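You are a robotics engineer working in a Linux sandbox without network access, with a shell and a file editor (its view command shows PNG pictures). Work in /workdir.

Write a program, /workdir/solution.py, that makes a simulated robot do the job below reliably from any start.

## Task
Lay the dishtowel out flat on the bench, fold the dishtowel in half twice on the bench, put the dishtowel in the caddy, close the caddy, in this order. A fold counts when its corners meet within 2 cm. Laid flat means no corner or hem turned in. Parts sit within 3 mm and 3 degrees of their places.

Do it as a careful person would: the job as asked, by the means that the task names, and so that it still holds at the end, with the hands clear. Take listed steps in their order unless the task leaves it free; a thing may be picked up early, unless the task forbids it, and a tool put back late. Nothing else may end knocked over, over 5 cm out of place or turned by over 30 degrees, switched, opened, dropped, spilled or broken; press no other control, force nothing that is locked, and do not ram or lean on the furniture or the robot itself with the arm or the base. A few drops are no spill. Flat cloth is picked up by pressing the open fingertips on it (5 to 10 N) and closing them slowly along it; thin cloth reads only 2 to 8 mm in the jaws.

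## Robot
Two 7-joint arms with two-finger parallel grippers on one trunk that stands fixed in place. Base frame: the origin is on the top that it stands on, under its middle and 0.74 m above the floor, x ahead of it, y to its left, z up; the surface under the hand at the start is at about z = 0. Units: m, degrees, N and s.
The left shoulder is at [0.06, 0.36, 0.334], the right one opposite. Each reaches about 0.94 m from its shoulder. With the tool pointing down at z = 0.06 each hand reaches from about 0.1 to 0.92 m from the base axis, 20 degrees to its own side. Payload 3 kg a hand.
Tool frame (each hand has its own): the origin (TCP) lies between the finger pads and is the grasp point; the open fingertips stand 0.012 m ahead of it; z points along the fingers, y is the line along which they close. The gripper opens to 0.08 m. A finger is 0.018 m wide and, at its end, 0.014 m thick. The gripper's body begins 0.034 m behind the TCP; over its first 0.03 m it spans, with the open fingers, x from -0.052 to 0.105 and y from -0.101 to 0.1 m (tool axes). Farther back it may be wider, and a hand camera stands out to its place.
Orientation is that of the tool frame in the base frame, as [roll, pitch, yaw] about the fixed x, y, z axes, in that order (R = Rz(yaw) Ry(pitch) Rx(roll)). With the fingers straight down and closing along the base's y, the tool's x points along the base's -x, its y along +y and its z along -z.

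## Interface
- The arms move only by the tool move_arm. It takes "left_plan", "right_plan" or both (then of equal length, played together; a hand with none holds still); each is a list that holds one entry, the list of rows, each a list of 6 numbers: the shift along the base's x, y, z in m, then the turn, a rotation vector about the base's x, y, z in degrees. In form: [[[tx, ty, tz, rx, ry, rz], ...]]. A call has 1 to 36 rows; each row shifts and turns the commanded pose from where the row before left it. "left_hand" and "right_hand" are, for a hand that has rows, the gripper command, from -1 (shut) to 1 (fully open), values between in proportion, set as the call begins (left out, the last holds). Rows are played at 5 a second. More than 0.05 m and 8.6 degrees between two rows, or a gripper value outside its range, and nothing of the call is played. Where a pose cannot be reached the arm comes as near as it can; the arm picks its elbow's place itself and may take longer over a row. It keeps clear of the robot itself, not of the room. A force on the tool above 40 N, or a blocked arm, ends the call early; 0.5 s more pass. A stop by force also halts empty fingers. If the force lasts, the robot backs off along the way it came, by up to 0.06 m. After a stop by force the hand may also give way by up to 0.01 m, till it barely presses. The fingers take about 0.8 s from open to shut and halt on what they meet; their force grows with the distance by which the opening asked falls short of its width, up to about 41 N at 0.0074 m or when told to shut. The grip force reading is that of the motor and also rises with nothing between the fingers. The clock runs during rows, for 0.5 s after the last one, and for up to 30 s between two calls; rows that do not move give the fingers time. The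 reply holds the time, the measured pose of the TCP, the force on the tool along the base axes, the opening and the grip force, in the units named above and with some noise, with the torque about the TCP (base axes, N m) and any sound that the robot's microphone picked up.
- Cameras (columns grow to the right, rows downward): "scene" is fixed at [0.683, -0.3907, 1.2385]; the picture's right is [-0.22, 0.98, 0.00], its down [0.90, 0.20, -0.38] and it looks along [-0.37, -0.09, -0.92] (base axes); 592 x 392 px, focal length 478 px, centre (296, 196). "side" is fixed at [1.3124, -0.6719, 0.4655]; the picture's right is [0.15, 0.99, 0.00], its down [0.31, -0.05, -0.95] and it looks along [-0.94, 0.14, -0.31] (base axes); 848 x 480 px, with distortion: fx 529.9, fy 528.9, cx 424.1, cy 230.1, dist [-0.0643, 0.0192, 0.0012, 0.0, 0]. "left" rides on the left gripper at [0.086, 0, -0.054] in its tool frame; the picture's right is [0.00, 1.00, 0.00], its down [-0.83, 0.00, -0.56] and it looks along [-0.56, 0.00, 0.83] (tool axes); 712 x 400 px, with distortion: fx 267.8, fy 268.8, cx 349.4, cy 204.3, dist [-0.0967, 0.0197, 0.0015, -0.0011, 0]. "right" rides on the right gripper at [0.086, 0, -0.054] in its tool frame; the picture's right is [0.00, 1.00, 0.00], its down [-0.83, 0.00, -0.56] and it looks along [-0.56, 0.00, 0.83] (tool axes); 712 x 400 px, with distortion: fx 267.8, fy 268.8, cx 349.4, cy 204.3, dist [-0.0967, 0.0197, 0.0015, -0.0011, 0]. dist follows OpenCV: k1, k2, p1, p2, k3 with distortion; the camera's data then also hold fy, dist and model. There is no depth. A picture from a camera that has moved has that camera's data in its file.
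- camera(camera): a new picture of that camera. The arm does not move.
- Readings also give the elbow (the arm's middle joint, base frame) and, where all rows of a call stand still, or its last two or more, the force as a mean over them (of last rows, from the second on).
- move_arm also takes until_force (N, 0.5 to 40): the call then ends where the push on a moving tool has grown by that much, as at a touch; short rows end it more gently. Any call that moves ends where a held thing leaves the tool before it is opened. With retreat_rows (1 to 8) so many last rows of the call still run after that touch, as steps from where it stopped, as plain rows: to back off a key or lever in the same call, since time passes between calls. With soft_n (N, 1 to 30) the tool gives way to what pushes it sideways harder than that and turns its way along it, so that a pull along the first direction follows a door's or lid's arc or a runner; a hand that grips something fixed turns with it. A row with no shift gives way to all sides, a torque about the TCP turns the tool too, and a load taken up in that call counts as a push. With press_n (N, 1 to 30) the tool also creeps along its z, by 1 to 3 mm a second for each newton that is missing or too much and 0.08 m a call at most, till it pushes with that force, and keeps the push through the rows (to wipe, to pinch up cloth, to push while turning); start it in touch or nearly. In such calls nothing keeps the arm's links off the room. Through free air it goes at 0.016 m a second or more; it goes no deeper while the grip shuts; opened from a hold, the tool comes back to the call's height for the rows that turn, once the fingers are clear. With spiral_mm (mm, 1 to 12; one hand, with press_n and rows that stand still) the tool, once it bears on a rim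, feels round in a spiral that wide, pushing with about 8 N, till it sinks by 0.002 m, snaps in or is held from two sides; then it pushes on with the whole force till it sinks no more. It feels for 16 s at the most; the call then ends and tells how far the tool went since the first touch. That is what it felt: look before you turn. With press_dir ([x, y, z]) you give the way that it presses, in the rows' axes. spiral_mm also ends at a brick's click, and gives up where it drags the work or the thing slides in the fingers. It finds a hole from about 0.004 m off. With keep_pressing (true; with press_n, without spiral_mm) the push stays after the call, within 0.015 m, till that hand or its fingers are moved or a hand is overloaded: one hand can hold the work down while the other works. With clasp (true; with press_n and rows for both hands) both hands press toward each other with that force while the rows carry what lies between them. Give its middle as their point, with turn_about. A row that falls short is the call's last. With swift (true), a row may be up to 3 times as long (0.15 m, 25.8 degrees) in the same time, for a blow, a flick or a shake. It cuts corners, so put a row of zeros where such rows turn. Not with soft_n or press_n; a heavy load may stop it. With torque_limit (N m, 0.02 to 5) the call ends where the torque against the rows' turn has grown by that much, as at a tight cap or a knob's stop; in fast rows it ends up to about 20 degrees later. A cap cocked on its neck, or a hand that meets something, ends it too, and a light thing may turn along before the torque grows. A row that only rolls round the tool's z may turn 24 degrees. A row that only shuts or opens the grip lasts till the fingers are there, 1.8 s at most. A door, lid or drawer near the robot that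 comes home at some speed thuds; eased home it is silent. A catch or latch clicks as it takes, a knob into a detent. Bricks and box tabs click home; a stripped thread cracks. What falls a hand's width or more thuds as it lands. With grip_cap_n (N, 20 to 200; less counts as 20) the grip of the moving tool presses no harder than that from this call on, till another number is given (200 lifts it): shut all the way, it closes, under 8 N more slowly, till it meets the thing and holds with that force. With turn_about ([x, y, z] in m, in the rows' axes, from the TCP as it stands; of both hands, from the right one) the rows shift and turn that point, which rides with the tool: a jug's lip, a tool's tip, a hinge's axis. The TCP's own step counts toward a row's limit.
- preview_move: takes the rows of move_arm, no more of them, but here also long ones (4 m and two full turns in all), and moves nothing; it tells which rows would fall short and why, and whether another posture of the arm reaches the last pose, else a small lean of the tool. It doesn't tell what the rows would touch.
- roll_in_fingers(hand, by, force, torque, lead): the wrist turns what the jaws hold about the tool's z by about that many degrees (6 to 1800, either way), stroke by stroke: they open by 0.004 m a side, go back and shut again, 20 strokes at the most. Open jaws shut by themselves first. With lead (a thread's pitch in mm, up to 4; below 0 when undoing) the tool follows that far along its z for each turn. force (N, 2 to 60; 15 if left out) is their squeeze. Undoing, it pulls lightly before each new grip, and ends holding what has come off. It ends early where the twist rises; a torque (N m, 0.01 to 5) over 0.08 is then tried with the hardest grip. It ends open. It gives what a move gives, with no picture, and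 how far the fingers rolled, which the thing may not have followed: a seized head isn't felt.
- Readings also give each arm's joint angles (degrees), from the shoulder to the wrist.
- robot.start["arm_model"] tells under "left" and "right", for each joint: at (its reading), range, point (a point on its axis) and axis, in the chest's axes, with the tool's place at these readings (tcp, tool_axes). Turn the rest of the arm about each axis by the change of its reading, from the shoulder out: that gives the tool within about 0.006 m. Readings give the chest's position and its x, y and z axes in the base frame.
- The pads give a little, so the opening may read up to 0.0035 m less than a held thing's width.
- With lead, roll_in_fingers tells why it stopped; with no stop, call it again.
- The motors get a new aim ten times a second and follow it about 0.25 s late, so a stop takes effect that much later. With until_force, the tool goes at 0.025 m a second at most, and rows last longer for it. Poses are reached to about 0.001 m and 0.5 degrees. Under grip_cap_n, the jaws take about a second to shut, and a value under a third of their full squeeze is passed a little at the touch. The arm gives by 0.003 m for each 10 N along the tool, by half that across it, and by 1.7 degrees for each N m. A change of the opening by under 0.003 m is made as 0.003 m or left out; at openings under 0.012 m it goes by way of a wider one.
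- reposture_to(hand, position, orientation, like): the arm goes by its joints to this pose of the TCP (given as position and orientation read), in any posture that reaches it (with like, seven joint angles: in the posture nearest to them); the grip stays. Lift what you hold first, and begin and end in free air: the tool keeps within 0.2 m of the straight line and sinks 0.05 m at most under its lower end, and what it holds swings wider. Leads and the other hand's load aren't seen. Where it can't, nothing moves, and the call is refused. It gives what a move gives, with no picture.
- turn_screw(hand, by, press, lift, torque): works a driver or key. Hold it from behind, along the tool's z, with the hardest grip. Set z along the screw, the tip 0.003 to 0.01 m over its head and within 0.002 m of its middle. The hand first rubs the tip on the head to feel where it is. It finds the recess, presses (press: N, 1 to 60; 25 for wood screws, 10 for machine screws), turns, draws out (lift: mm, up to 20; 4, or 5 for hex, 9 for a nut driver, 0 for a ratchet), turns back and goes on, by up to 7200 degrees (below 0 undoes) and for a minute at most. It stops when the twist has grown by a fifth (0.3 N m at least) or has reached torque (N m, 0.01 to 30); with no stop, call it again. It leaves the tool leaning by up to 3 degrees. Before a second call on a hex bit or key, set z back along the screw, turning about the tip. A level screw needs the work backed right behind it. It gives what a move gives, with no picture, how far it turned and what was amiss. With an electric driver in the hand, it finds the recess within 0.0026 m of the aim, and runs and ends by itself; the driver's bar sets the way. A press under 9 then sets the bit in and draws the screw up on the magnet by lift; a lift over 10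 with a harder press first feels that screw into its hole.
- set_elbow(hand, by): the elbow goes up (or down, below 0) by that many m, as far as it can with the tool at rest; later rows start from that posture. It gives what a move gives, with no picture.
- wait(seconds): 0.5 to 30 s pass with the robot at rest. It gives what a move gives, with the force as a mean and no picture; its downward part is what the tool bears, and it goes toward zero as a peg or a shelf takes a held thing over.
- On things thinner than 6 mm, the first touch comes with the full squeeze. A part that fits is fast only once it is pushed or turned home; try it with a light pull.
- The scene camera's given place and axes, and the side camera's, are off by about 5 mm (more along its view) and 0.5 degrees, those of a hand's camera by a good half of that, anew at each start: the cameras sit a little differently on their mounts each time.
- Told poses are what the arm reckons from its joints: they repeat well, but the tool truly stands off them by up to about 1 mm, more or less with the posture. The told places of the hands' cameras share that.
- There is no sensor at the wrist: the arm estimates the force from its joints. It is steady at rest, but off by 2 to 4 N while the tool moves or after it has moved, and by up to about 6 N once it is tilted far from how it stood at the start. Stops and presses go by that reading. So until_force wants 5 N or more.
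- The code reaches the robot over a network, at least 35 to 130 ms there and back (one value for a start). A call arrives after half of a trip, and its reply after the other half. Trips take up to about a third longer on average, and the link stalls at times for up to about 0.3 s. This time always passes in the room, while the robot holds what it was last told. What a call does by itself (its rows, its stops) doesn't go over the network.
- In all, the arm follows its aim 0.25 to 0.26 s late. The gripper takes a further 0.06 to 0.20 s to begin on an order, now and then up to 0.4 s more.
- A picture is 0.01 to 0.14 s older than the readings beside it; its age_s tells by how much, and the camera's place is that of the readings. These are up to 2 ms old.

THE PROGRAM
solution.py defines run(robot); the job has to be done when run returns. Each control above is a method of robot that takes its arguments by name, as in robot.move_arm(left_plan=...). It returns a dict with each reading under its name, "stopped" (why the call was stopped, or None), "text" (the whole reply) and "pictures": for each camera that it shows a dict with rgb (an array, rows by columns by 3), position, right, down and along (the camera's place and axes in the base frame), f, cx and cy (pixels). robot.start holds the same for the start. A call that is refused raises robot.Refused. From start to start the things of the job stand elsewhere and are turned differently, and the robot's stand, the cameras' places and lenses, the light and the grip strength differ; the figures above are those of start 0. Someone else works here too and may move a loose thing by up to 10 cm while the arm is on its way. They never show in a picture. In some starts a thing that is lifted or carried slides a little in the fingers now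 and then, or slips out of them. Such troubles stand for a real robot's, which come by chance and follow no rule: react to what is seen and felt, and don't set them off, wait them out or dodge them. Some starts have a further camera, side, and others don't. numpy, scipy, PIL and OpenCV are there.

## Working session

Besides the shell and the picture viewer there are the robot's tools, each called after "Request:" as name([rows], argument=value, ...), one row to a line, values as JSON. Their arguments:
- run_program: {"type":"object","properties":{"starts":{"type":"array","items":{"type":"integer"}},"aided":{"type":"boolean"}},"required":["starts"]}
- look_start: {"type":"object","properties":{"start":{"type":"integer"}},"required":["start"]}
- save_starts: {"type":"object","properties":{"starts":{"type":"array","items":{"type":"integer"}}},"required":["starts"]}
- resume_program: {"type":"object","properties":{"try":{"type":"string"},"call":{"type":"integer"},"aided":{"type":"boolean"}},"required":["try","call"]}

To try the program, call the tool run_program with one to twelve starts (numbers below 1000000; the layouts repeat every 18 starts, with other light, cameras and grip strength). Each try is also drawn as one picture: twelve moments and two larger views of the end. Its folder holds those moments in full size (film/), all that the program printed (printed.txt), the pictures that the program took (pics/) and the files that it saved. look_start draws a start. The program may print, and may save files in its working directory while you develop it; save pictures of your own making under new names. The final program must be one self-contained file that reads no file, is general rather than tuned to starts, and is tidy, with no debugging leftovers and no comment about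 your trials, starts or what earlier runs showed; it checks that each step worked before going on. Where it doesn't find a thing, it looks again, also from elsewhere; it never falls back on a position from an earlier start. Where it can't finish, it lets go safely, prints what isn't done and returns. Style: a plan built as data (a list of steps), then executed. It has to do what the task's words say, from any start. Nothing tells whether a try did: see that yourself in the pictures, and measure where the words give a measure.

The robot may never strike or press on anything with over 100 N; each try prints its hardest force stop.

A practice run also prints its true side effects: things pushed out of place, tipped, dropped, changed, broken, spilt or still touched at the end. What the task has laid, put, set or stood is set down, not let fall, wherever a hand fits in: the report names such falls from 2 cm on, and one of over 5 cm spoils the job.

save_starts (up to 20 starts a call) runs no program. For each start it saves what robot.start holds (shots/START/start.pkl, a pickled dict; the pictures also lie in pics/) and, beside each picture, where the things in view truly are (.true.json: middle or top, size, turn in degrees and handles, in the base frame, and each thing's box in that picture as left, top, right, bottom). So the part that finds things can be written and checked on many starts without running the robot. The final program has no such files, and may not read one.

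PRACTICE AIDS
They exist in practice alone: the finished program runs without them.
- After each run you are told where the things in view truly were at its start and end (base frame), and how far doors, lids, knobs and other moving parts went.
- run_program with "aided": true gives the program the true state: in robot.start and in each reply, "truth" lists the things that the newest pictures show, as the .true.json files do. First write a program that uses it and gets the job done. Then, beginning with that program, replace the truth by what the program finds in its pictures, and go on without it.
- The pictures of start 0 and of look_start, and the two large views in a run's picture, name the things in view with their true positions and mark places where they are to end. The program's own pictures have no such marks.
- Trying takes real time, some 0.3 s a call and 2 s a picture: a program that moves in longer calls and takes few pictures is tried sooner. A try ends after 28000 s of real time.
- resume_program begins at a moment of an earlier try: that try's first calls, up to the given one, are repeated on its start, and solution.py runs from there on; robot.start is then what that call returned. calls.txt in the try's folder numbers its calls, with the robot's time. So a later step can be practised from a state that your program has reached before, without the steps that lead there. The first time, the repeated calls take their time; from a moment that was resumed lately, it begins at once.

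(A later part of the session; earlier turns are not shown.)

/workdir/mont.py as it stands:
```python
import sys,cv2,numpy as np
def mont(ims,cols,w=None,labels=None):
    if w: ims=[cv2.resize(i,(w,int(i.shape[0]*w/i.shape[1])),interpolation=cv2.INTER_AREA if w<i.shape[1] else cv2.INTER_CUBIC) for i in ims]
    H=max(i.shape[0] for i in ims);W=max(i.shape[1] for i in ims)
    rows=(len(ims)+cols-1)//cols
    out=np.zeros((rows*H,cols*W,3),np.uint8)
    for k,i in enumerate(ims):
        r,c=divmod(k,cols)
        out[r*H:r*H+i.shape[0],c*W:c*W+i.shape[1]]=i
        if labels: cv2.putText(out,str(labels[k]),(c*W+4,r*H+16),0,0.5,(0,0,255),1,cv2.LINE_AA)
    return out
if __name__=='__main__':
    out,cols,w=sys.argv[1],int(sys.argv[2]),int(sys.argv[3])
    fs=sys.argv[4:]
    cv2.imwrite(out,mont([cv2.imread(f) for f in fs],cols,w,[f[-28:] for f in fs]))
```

View /workdir/m1.png

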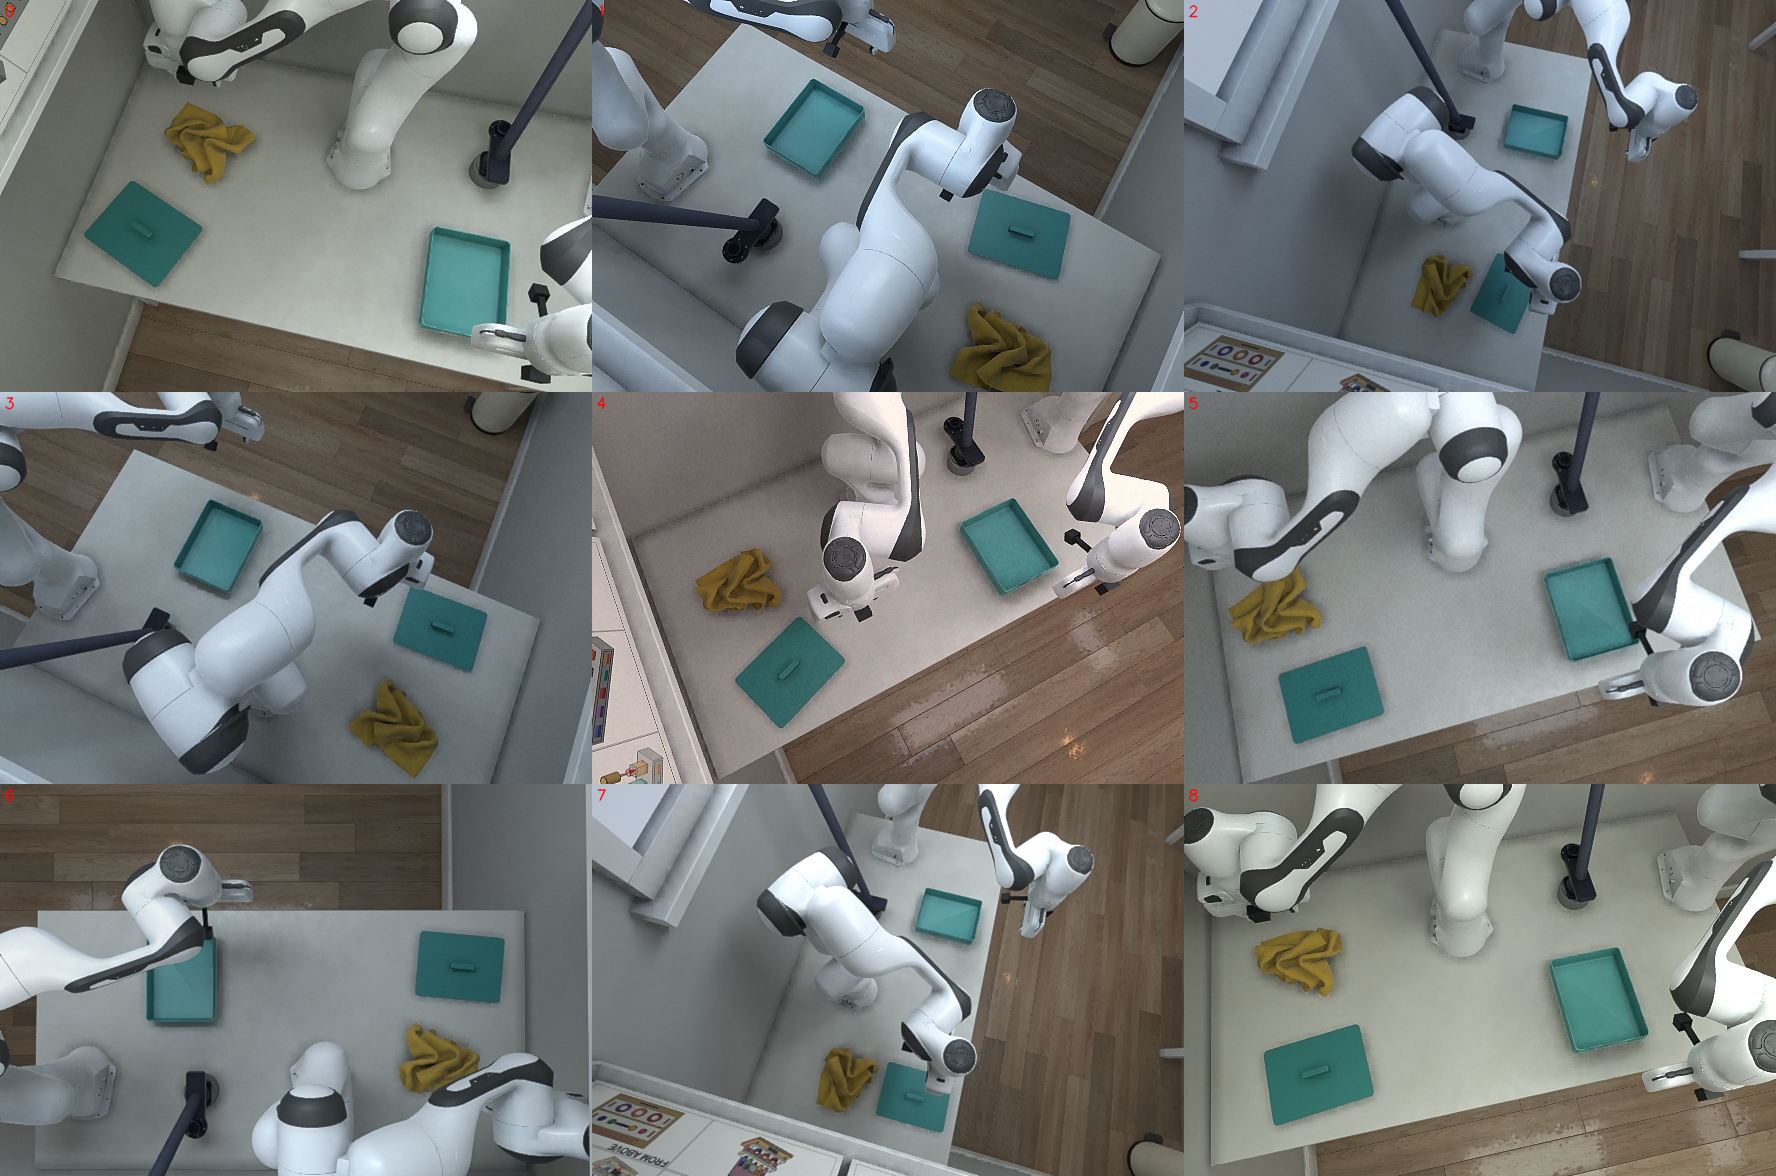

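View /workdir/m2.png

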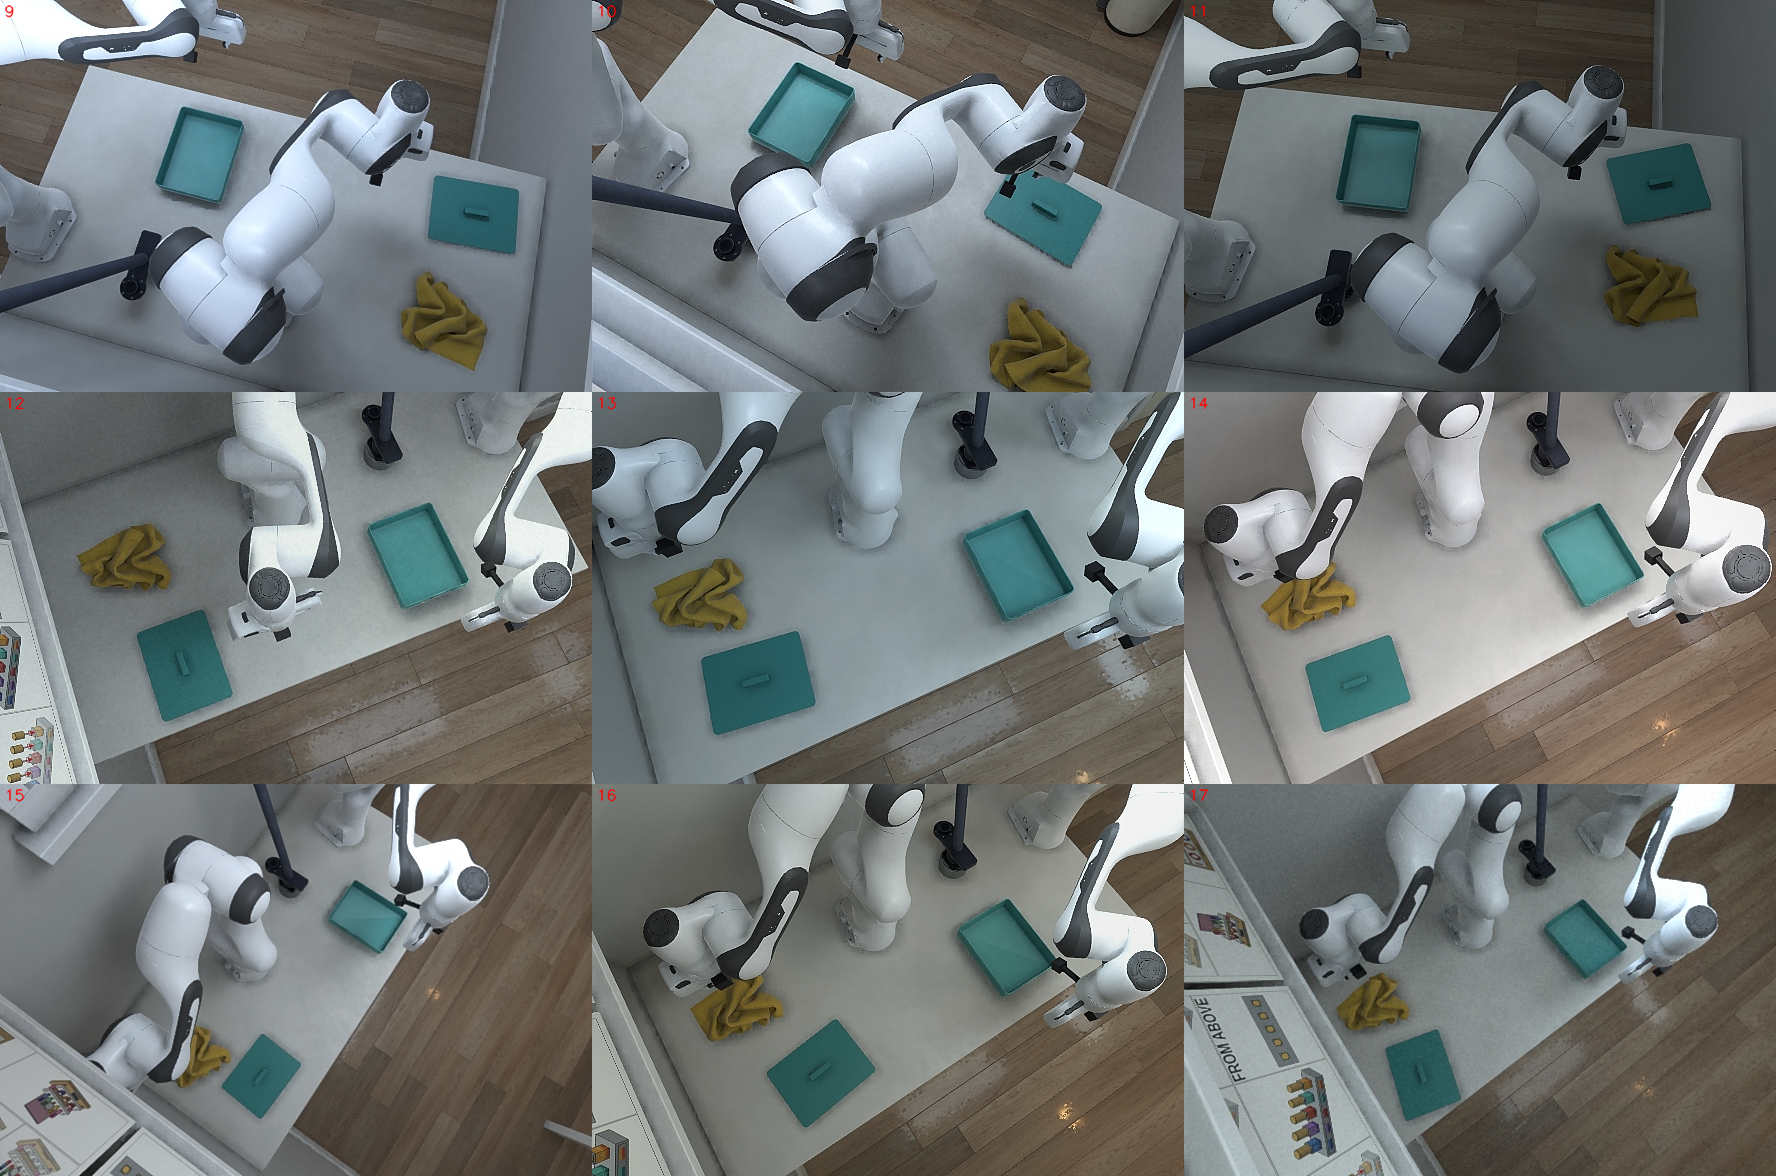

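```bash
cd /workdir; python3 -c "
import json
for i in range(18):
    t=json.load(open(f'shots/{i}/pics/000_scene.true.json'))['things']
    print('--',i)
    for x in t:
        x.pop('box',None)
        if x['name']=='dishtowel': x.pop('corners')
        print('  ',*x.values())
"
```

```text
-- 0
   dishtowel [0.088, -0.811, 0.018] 0.053 [[0.085, -0.896, 0.003], [0.211, -0.769, 0.003], [0.028, -0.698, 0.003], [-0.042, -0.906, 0.004]] 0.32
   bench [0.152, -0.335, 0.0] [1.49, 0.78] 90.0
   towel box [0.342, -0.04, 0.004] [0.194, 0.254] 90.0
   caddy lid [0.385, -0.894, 0.018] [0.2, 0.26, 0.036] 159.0 0 [0.0, 0.036]
   caddy [0.342, -0.04, 0.028] [0.2, 0.26, 0.055] 90.0 0 [0.0, 0.055]
-- 1
   dishtowel [0.083, -0.719, 0.018] 0.062 [[0.127, -0.78, 0.003], [0.159, -0.612, 0.003], [-0.033, -0.658, 0.003], [0.028, -0.878, 0.003]] 0.34
   bench [0.152, -0.235, 0.0] [1.49, 0.78] 90.0
   towel box [0.342, 0.06, 0.004] [0.194, 0.254] 90.0
   caddy lid [0.391, -0.618, 0.018] [0.2, 0.26, 0.036] 14.0 0 [0.0, 0.036]
   caddy [0.342, 0.06, 0.028] [0.2, 0.26, 0.055] 90.0 0 [0.0, 0.055]
-- 2
   dishtowel [0.108, -0.677, 0.018] 0.057 [[0.122, -0.755, 0.003], [0.22, -0.614, 0.003], [0.026, -0.585, 0.003], [0.001, -0.792, 0.003]] 0.31
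   bench [0.152, -0.235, 0.0] [1.49, 0.78] 90.0
   towel box [0.342, 0.06, 0.004] [0.194, 0.254] 90.0
   caddy lid [0.364, -0.649, 0.018] [0.2, 0.26, 0.036] 167.0 0 [0.0, 0.036]
   caddy [0.342, 0.06, 0.028] [0.2, 0.26, 0.055] 90.0 0 [0.0, 0.055]
-- 3
   dishtowel [0.064, -0.778, 0.018] 0.06 [[0.075, -0.857, 0.003], [0.177, -0.714, 0.003], [-0.012, -0.671, 0.003], [-0.061, -0.88, 0.004]] 0.32
   bench [0.152, -0.335, 0.0] [1.49, 0.78] 90.0
   towel box [0.342, -0.04, 0.004] [0.194, 0.254] 90.0
   caddy lid [0.391, -0.8, 0.018] [0.2, 0.26, 0.036] 3.0 0 [0.0, 0.036]
   caddy [0.342, -0.04, 0.028] [0.2, 0.26, 0.055] 90.0 0 [0.0, 0.055]
-- 4
   dishtowel [0.073, -0.829, 0.018] 0.054 [[0.091, -0.906, 0.003], [0.182, -0.76, 0.003], [-0.011, -0.741, 0.003], [-0.015, -0.953, 0.003]] 0.31
   bench [0.152, -0.335, 0.0] [1.49, 0.78] 90.0
   towel box [0.342, -0.04, 0.004] [0.194, 0.254] 90.0
   caddy lid [0.376, -0.8, 0.018] [0.2, 0.26, 0.036] 20.0 0 [0.0, 0.036]
   caddy [0.342, -0.04, 0.028] [0.2, 0.26, 0.055] 90.0 0 [0.0, 0.055]
-- 5
   dishtowel [0.11, -0.911, 0.018] 0.059 [[0.174, -0.983, 0.003], [0.187, -0.807, 0.003], [-0.004, -0.854, 0.003], [0.063, -1.059, 0.003]] 0.32
   bench [0.152, -0.335, 0.0] [1.49, 0.78] 90.0
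   towel box [0.342, -0.04, 0.004] [0.194, 0.254] 90.0
   caddy lid [0.379, -0.809, 0.018] [0.2, 0.26, 0.036] -177.0 0 [0.0, 0.036]
   caddy [0.342, -0.04, 0.028] [0.2, 0.26, 0.055] 90.0 0 [0.0, 0.055]
-- 6
   dishtowel [0.093, -0.714, 0.018] 0.058 [[0.107, -0.801, 0.003], [0.206, -0.652, 0.003], [0.013, -0.614, 0.004], [-0.017, -0.83, 0.004]] 0.31
   bench [0.152, -0.235, 0.0] [1.49, 0.78] 90.0
   towel box [0.342, 0.06, 0.004] [0.194, 0.254] 90.0
   caddy lid [0.377, -0.786, 0.018] [0.2, 0.26, 0.036] -5.0 0 [0.0, 0.036]
   caddy [0.342, 0.06, 0.028] [0.2, 0.26, 0.055] 90.0 0 [0.0, 0.055]
-- 7
   dishtowel [0.111, -0.711, 0.019] 0.056 [[0.127, -0.79, 0.003], [0.223, -0.647, 0.003], [0.031, -0.619, 0.003], [0.024, -0.832, 0.003]] 0.3
   bench [0.152, -0.235, 0.0] [1.49, 0.78] 90.0
   towel box [0.342, 0.06, 0.004] [0.194, 0.254] 90.0
   caddy lid [0.38, -0.706, 0.018] [0.2, 0.26, 0.036] 91.0 0 [0.0, 0.036]
   caddy [0.342, 0.06, 0.028] [0.2, 0.26, 0.055] 90.0 0 [0.0, 0.055]
-- 8
   dishtowel [0.051, -0.827, 0.019] 0.06 [[0.054, -0.906, 0.003], [0.17, -0.774, 0.003], [-0.019, -0.715, 0.003], [-0.038, -0.943, 0.003]] 0.29
   bench [0.152, -0.335, 0.0] [1.49, 0.78] 90.0
   towel box [0.342, -0.04, 0.004] [0.194, 0.254] 90.0
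   caddy lid [0.38, -0.807, 0.018] [0.2, 0.26, 0.036] 6.0 0 [0.0, 0.036]
   caddy [0.342, -0.04, 0.028] [0.2, 0.26, 0.055] 90.0 0 [0.0, 0.055]
-- 9
   dishtowel [0.06, -0.843, 0.019] 0.062 [[0.067, -0.923, 0.003], [0.177, -0.783, 0.003], [-0.01, -0.745, 0.003], [-0.061, -0.958, 0.003]] 0.32
   bench [0.152, -0.335, 0.0] [1.49, 0.78] 90.0
   towel box [0.342, -0.04, 0.004] [0.194, 0.254] 90.0
   caddy lid [0.38, -0.883, 0.018] [0.2, 0.26, 0.036] -175.0 0 [0.0, 0.036]
   caddy [0.342, -0.04, 0.028] [0.2, 0.26, 0.055] 90.0 0 [0.0, 0.055]
-- 10
   dishtowel [0.062, -0.774, 0.018] 0.058 [[0.093, -0.858, 0.003], [0.164, -0.691, 0.003], [-0.031, -0.69, 0.003], [-0.02, -0.918, 0.003]] 0.32
   bench [0.152, -0.235, 0.0] [1.49, 0.78] 90.0
   towel box [0.342, 0.06, 0.004] [0.194, 0.254] 90.0
   caddy lid [0.404, -0.651, 0.018] [0.2, 0.26, 0.036] -5.0 0 [0.0, 0.036]
   caddy [0.342, 0.06, 0.028] [0.2, 0.26, 0.055] 90.0 0 [0.0, 0.055]
-- 11
   dishtowel [0.089, -0.807, 0.018] 0.057 [[0.115, -0.878, 0.003], [0.187, -0.72, 0.003], [-0.006, -0.729, 0.003], [0.018, -0.957, 0.003]] 0.32
   bench [0.152, -0.335, 0.0] [1.49, 0.78] 90.0
   towel box [0.342, -0.04, 0.004] [0.194, 0.254] 90.0
   caddy lid [0.381, -0.84, 0.018] [0.2, 0.26, 0.036] 18.0 0 [0.0, 0.036]
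   caddy [0.342, -0.04, 0.028] [0.2, 0.26, 0.055] 90.0 0 [0.0, 0.055]
-- 12
   dishtowel [0.055, -0.812, 0.019] 0.06 [[0.084, -0.898, 0.003], [0.165, -0.741, 0.003], [-0.03, -0.714, 0.003], [-0.026, -0.953, 0.003]] 0.32
   bench [0.152, -0.335, 0.0] [1.49, 0.78] 90.0
   towel box [0.342, -0.04, 0.004] [0.194, 0.254] 90.0
   caddy lid [0.388, -0.76, 0.018] [0.2, 0.26, 0.036] 90.0 0 [0.0, 0.036]
   caddy [0.342, -0.04, 0.028] [0.2, 0.26, 0.055] 90.0 0 [0.0, 0.055]
-- 13
   dishtowel [0.094, -0.846, 0.019] 0.058 [[0.108, -0.934, 0.003], [0.207, -0.785, 0.003], [0.013, -0.745, 0.003], [-0.001, -0.966, 0.004]] 0.3
   bench [0.152, -0.335, 0.0] [1.49, 0.78] 90.0
   towel box [0.342, -0.04, 0.004] [0.194, 0.254] 90.0
   caddy lid [0.352, -0.787, 0.018] [0.2, 0.26, 0.036] -7.0 0 [0.0, 0.036]
   caddy [0.342, -0.04, 0.028] [0.2, 0.26, 0.055] 90.0 0 [0.0, 0.055]
-- 14
   dishtowel [0.07, -0.833, 0.018] 0.056 [[0.109, -0.907, 0.003], [0.154, -0.734, 0.003], [-0.037, -0.771, 0.003], [0.025, -0.987, 0.003]] 0.31
   bench [0.152, -0.335, 0.0] [1.49, 0.78] 90.0
   towel box [0.342, -0.04, 0.004] [0.194, 0.254] 90.0
   caddy lid [0.362, -0.816, 0.018] [0.2, 0.26, 0.036] 173.0 0 [0.0, 0.036]
   caddy [0.342, -0.04, 0.028] [0.2, 0.26, 0.055] 90.0 0 [0.0, 0.055]
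-- 15
   dishtowel [0.103, -0.791, 0.019] 0.061 [[0.12, -0.873, 0.003], [0.219, -0.728, 0.003], [0.024, -0.692, 0.003], [-0.003, -0.909, 0.003]] 0.31
   bench [0.152, -0.235, 0.0] [1.49, 0.78] 90.0
   towel box [0.342, 0.06, 0.004] [0.194, 0.254] 90.0
   caddy lid [0.347, -0.703, 0.018] [0.2, 0.26, 0.036] 177.0 0 [0.0, 0.036]
   caddy [0.342, 0.06, 0.028] [0.2, 0.26, 0.055] 90.0 0 [0.0, 0.055]
-- 16
   dishtowel [0.065, -0.84, 0.019] 0.062 [[0.098, -0.911, 0.003], [0.153, -0.746, 0.003], [-0.04, -0.764, 0.003], [-0.017, -0.975, 0.004]] 0.31
   bench [0.152, -0.335, 0.0] [1.49, 0.78] 90.0
   towel box [0.342, -0.04, 0.004] [0.194, 0.254] 90.0
   caddy lid [0.361, -0.727, 0.018] [0.2, 0.26, 0.036] 7.0 0 [0.0, 0.036]
   caddy [0.342, -0.04, 0.028] [0.2, 0.26, 0.055] 90.0 0 [0.0, 0.055]
-- 17
   dishtowel [0.091, -0.832, 0.018] 0.054 [[0.109, -0.912, 0.003], [0.201, -0.764, 0.003], [0.008, -0.744, 0.003], [0.009, -0.956, 0.003]] 0.3
   bench [0.152, -0.335, 0.0] [1.49, 0.78] 90.0
   towel box [0.342, -0.04, 0.004] [0.194, 0.254] 90.0
   caddy lid [0.393, -0.824, 0.018] [0.2, 0.26, 0.036] -106.0 0 [0.0, 0.036]
   caddy [0.342, -0.04, 0.028] [0.2, 0.26, 0.055] 90.0 0 [0.0, 0.055]
```

```bash
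cd /workdir; python3 -c "
import pickle,cv2,json
from mont import mont
S=[pickle.load(open(f'shots/{i}/start.pkl','rb')) for i in range(18)]
ids=[0,5,6,8,13,14,15,16,17]
cv2.imwrite('m1.png',mont([S[i]['pictures']['right']['rgb'][:260,150:560,::-1] for i in ids],3,615,ids))
ids=[1,2,6,7,10,12]
cv2.imwrite('m2.png',mont([S[i]['pictures']['side']['rgb'][:,:,::-1] for i in ids],2,848,ids))
"
```

```text
(no output)
```

View /workdir/m1.png

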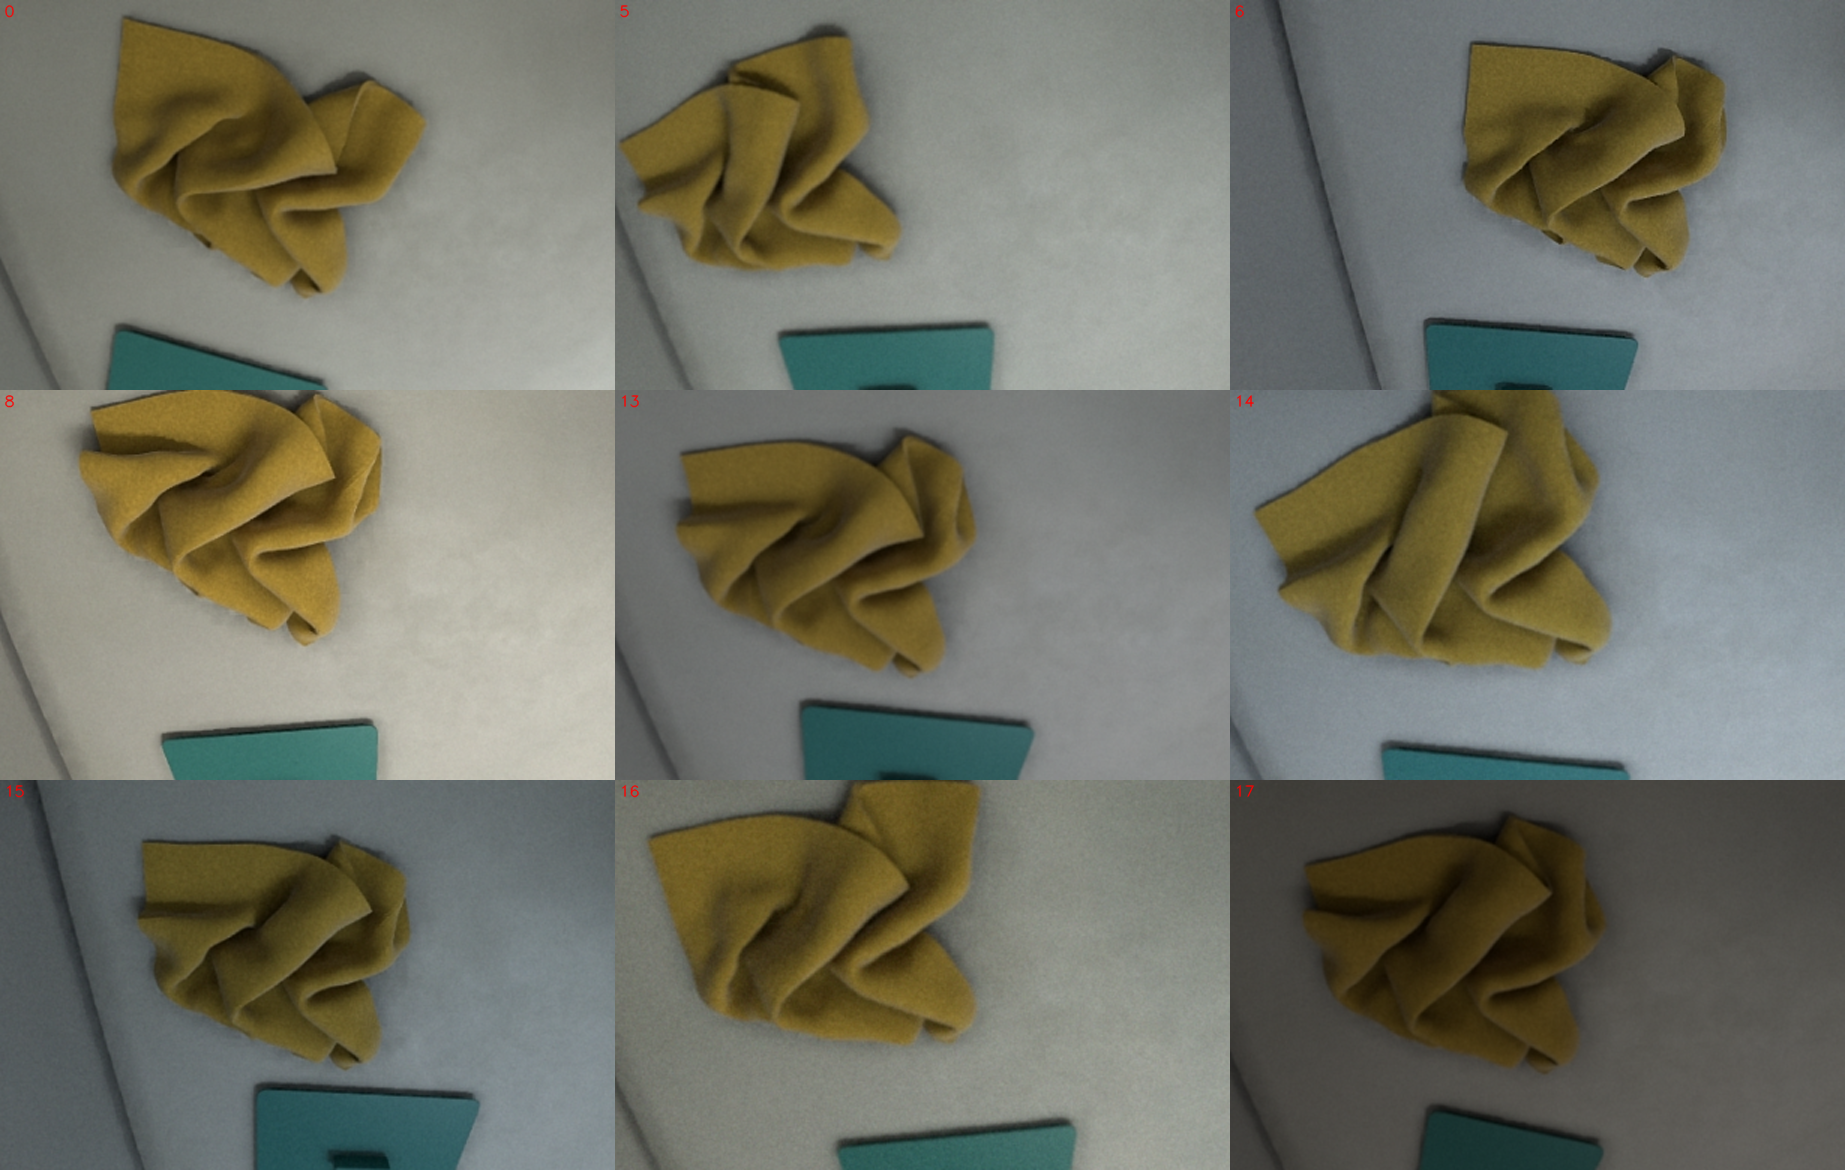

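View /workdir/m2.png

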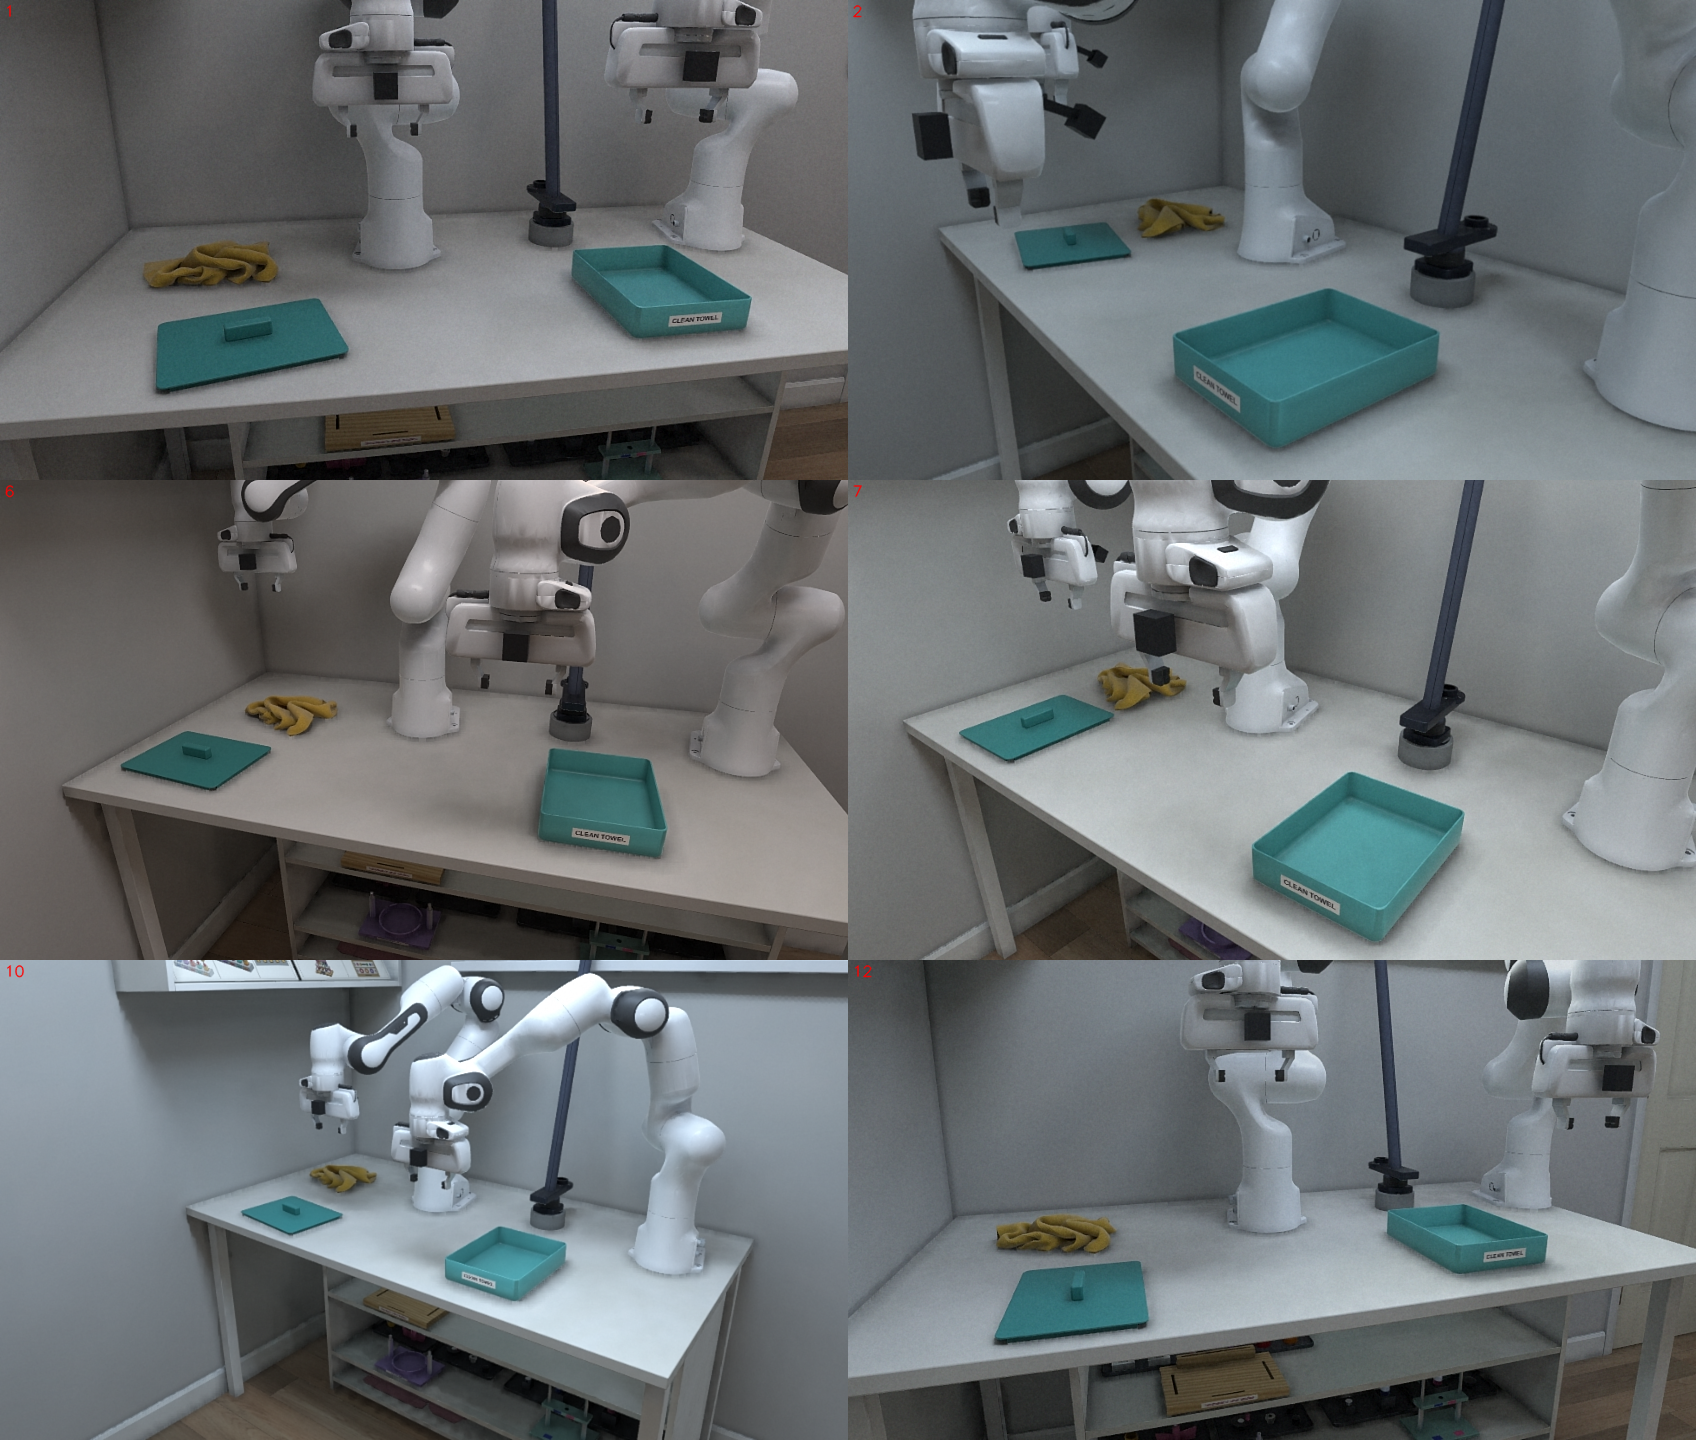

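```bash
cd /workdir; mkdir -p dev; cat > dev/lib0.py <<'E'
import time, pickle
import numpy as np, cv2
from scipy.spatial.transform import Rotation as Rot

def unit(v):
    v=np.asarray(v,float); return v/np.linalg.norm(v)
def down(yaw=0.0, lean=0.0):
    """camera looks toward azimuth yaw; lean>0 tips the fingers toward yaw"""
    R=np.diag([-1.,1,-1])
    return Rot.from_euler('z',yaw,degrees=True).as_matrix()@Rot.from_euler('y',-lean,degrees=True).as_matrix()@R
def grip_of(gap): return float(np.clip(gap/0.04-1,-1,1))
class Rig:
    def __init__(s,robot):
        s.r=robot; s.last=robot.start; s.n=0; s.t0=time.time(); s.k=0
    def pos(s,h): return np.array(s.last[h+'_position'],float)
    def rot(s,h): return Rot.from_euler('xyz',s.last[h+'_orientation'],degrees=True).as_matrix()
    def gap(s,h): return s.last[h+'_finger_gap']
    def truth(s,name='dishtowel'):
        t=s.last.get('truth')
        if isinstance(t,dict): t=t['things']
        for x in t or []:
            if x['name']==name: return x
    def log(s,tag):
        l=s.last
        print(f"[{s.n} t={l['time']:.1f} rt={time.time()-s.t0:.0f}] {tag} stop={l['stopped']}", *[f"{h[0]}:{l[h+'_position']} F{l[h+'_contact_force']} g{l[h+'_finger_gap']} gf{l[h+'_finger_force']}" for h in('left','right')],flush=True)
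    def call(s,tag='',**k):
        s.last=s.r.move_arm(**k); s.n+=1; s.log(tag); return s.last
    def path(s,step=0.04,turn=8.0,grips=None,tag='path',**ways):
        """ways: left=[(p,R),...], right=[...] the same count"""
        kw={k:ways.pop(k) for k in list(ways) if k not in('left','right')}
        cur={h:(s.pos(h),s.rot(h)) for h in ways}; rows={h:[] for h in ways}
        for i in range(len(next(iter(ways.values())))):
            d={}
            for h in ways:
                p,R=ways[h][i]
                p=cur[h][0] if p is None else np.array(p,float); R=cur[h][1] if R is None else R
                d[h]=(p-cur[h][0],Rot.from_matrix(R@cur[h][1].T).as_rotvec(degrees=True)); cur[h]=(p,R)
            n=max(max(int(np.ceil(np.linalg.norm(a)/step)),int(np.ceil(np.linalg.norm(b)/turn)),1) for a,b in d.values())
            for h in ways: rows[h]+=[[float(x) for x in np.r_[d[h][0]/n,d[h][1]/n]]]*n
        N=len(next(iter(rows.values())))
        for a in range(0,N,36):
            k={h+'_plan':[rows[h][a:a+36]] for h in ways}
            for h,g in (grips or {}).items(): k[h+'_hand']=grip_of(g)
            r=s.call(tag,**k,**kw)
            if r['stopped']: break
        return r
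    def go(s,h,p=None,R=None,gap=None,**k):
        return s.path(**{h:[(p,R)]},grips=None if gap is None else {h:gap},**k)
    def still(s,h,n=1,gap=None,**k):
        if gap is not None: k[h+'_hand']=grip_of(gap)
        return s.call('still',**{h+'_plan':[[[0]*6]*n]},**k)
    def pic(s,*cams):
        out=[]
        for c in cams:
            r=s.r.camera(camera=c); s.n+=1
            s.last={**s.last,**r}
            out.append(r['pictures'][c])
        t=s.truth()
        print(f'[{s.n} rt={time.time()-s.t0:.0f}] pic',cams,t and {k:t[k] for k in t if k in('own_corners','lies_open','top_z')},flush=True)
        return out[0] if len(out)==1 else out
E
cat > dev/e1.py <<'E'
def run(robot):
    g=Rig(robot)
    t=g.truth(); print(t)
    c=np.array(t['own_corners'][3]); cen=np.array(t['centre'])
    d=unit((cen-c)[:2]); d=unit([1,1])
    p=c[:2]+0.03*d
    yaw=np.degrees(np.arctan2(d[1],d[0]))-180
    R=down(yaw+0)
    print(robot.preview_move(right_plan=[[[*(np.r_[p,0.05]-g.pos('right')).tolist(),0,0,float(yaw)]]])['text'])
    g.go('right',[*p,0.05],R,gap=0.03)
    print(g.last['text'], list(g.last['pictures']))
    g.pic('right')
    g.go('right',[*p,0.005],R,until_force=6,step=0.005)
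    print(g.last['text'])
    g.still('right',8,gap=0,press_n=7)
    print(g.last['text'])
    g.pic('right')
    g.go('right',[*p,0.1],R,step=0.02)
    g.pic('right','side')
    g.go('right',[p[0]+0.1,p[1]+0.1,0.55],R)
    g.pic('side','scene')
    g.go('right',[0.38,-0.55,0.58],down(-90))
    g.pic('side','scene','left')
    print(g.last['text'])
E
cat dev/lib0.py dev/e1.py > solution.py
```

```text
(no output)
```

Request:
run_program(starts=[0], aided=true)

```text
start 0: the program ran to its end; ended at 19 s after 16 calls; force stops 0; side effects: none; picture: runs/002_start0/film.png
truly, at the start (base frame, m): dishtowel middle [0.088, -0.811, 0.018], its own corners [[0.085, -0.896, 0.003], [0.211, -0.769, 0.003], [0.028, -0.698, 0.003], [-0.042, -0.906, 0.004]], 32% lying open; bench top [0.152, -0.335, 0.0], turned 90.0 degrees; towel box top [0.342, -0.04, 0.004], turned 90.0 degrees; caddy lid middle [0.385, -0.894, 0.018], turned 159.0 degrees; caddy middle [0.342, -0.04, 0.028], turned 90.0 degrees
truly, at the end (base frame, m): dishtowel middle [0.087, -0.811, 0.018], its own corners [[0.085, -0.897, 0.003], [0.211, -0.769, 0.003], [0.028, -0.698, 0.003], [-0.049, -0.907, 0.004]], 32% lying open; bench top [0.152, -0.335, 0.0], turned 90.0 degrees; towel box top [0.342, -0.04, 0.004], turned 90.0 degrees; caddy lid middle [0.385, -0.894, 0.018], turned 159.0 degrees; caddy middle [0.342, -0.04, 0.028], turned 90.0 degrees
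es on the row's line, as far along as the tool got
[4 t=13.5 rt=32] still stop=None l:[0.5334, -0.0258, 0.3464] F[-0.1, 0.5, -0.1] g0.0802 gf0.1 r:[-0.0204, -0.8856, 0.0161] F[0.3, -0.5, 7.1] g0.0019 gf0.1
time: 13.5
left_position: [0.5334, -0.0258, 0.3464]
left_orientation: [180.0, 0.0, -180.0]
left_contact_force: [-0.1, 0.5, -0.1]
left_mean force: [-0.06, 0.5, -0.12]
left_torque: [-0.04, -0.02, 0.0]
left_finger_gap: 0.0802
left_finger_force: 0.1
left_joint angles: [34.5, 10.3, 5.0, 103.1, -1.0, 66.6, 39.8]
left_elbow: [0.1689, 0.2759, 0.6301]
right_position: [-0.0204, -0.8856, 0.0161]
right_orientation: [179.6, 0.3, 45.1]
right_contact_force: [0.3, -0.5, 7.1]
right_mean force: [0.33, -0.51, 7.04]
right_torque: [0.12, -0.04, -0.05]
right_finger_gap: 0.0019
right_finger_force: 0.1
right_joint angles: [-91.5, 32.4, -5.9, 128.5, 10.1, 19.1, 28.8]
right_elbow: [0.045, -0.5979, 0.5569]
right joints allow a turn about the tool's z of: [120.0, -290.0]
chest position: [-0.0002, 0.0001, 0.3341]
chest axes: [[1.0, 0.0, 0.0], [0.0, 1.0, -0.0002], [0.0, 0.0002, 1.0]]
[5 rt=34] pic ('right',) {'top_z': 0.054, 'own_corners': [[0.085, -0.897, 0.003], [0.211, -0.769, 0.003], [0.028, -0.698, 0.003], [-0.046, -0.903, 0.004]], 'lies_open': 0.31}
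[6 t=15.1 rt=38] path stop=None l:[0.5334, -0.0259, 0.3463] F[0.0, 0.6, -0.1] g0.0802 gf0.0 r:[-0.0215, -0.8834, 0.097] F[-0.2, 1.2, -1.3] g0.0 gf32.0
[8 rt=40] pic ('right', 'side') {'top_z': 0.053, 'own_corners': [[0.085, -0.897, 0.003], [0.211, -0.769, 0.003], [0.028, -0.698, 0.003], [-0.049, -0.907, 0.004]], 'lies_open': 0.32}
[9 t=17.6 rt=43] path stop=stopped in row 9 (right hand): the arm was blocked (hand on something outside); the commanded pose is now the measured one l:[0.5334, -0.0258, 0.3464] F[-0.1, 0.3, 0.0] g0.0802 gf0.1 r:[0.0419, -0.8188, 0.3795] F[0.4, -0.5, 0.0] g0.0 gf31.7
[11 rt=46] pic ('side', 'scene') {'top_z': 0.053, 'own_corners': [[0.085, -0.897, 0.003], [0.211, -0.769, 0.003], [0.028, -0.698, 0.003], [-0.049, -0.907, 0.004]], 'lies_open': 0.32}
[12 t=18.6 rt=46] path stop=stopped in row 2 (right hand): the arm was blocked (hand on something outside); the commanded pose is now the measured one l:[0.5334, -0.0257, 0.3463] F[-0.2, 0.5, 0.3] g0.0802 gf0.1 r:[0.0466, -0.8142, 0.3799] F[-0.8, -0.4, -0.2] g0.0 gf31.6
[15 rt=49] pic ('side', 'scene', 'left') {'top_z': 0.053, 'own_corners': [[0.085, -0.897, 0.003], [0.211, -0.769, 0.003], [0.028, -0.698, 0.003], [-0.049, -0.907, 0.004]], 'lies_open': 0.32}
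taken
```

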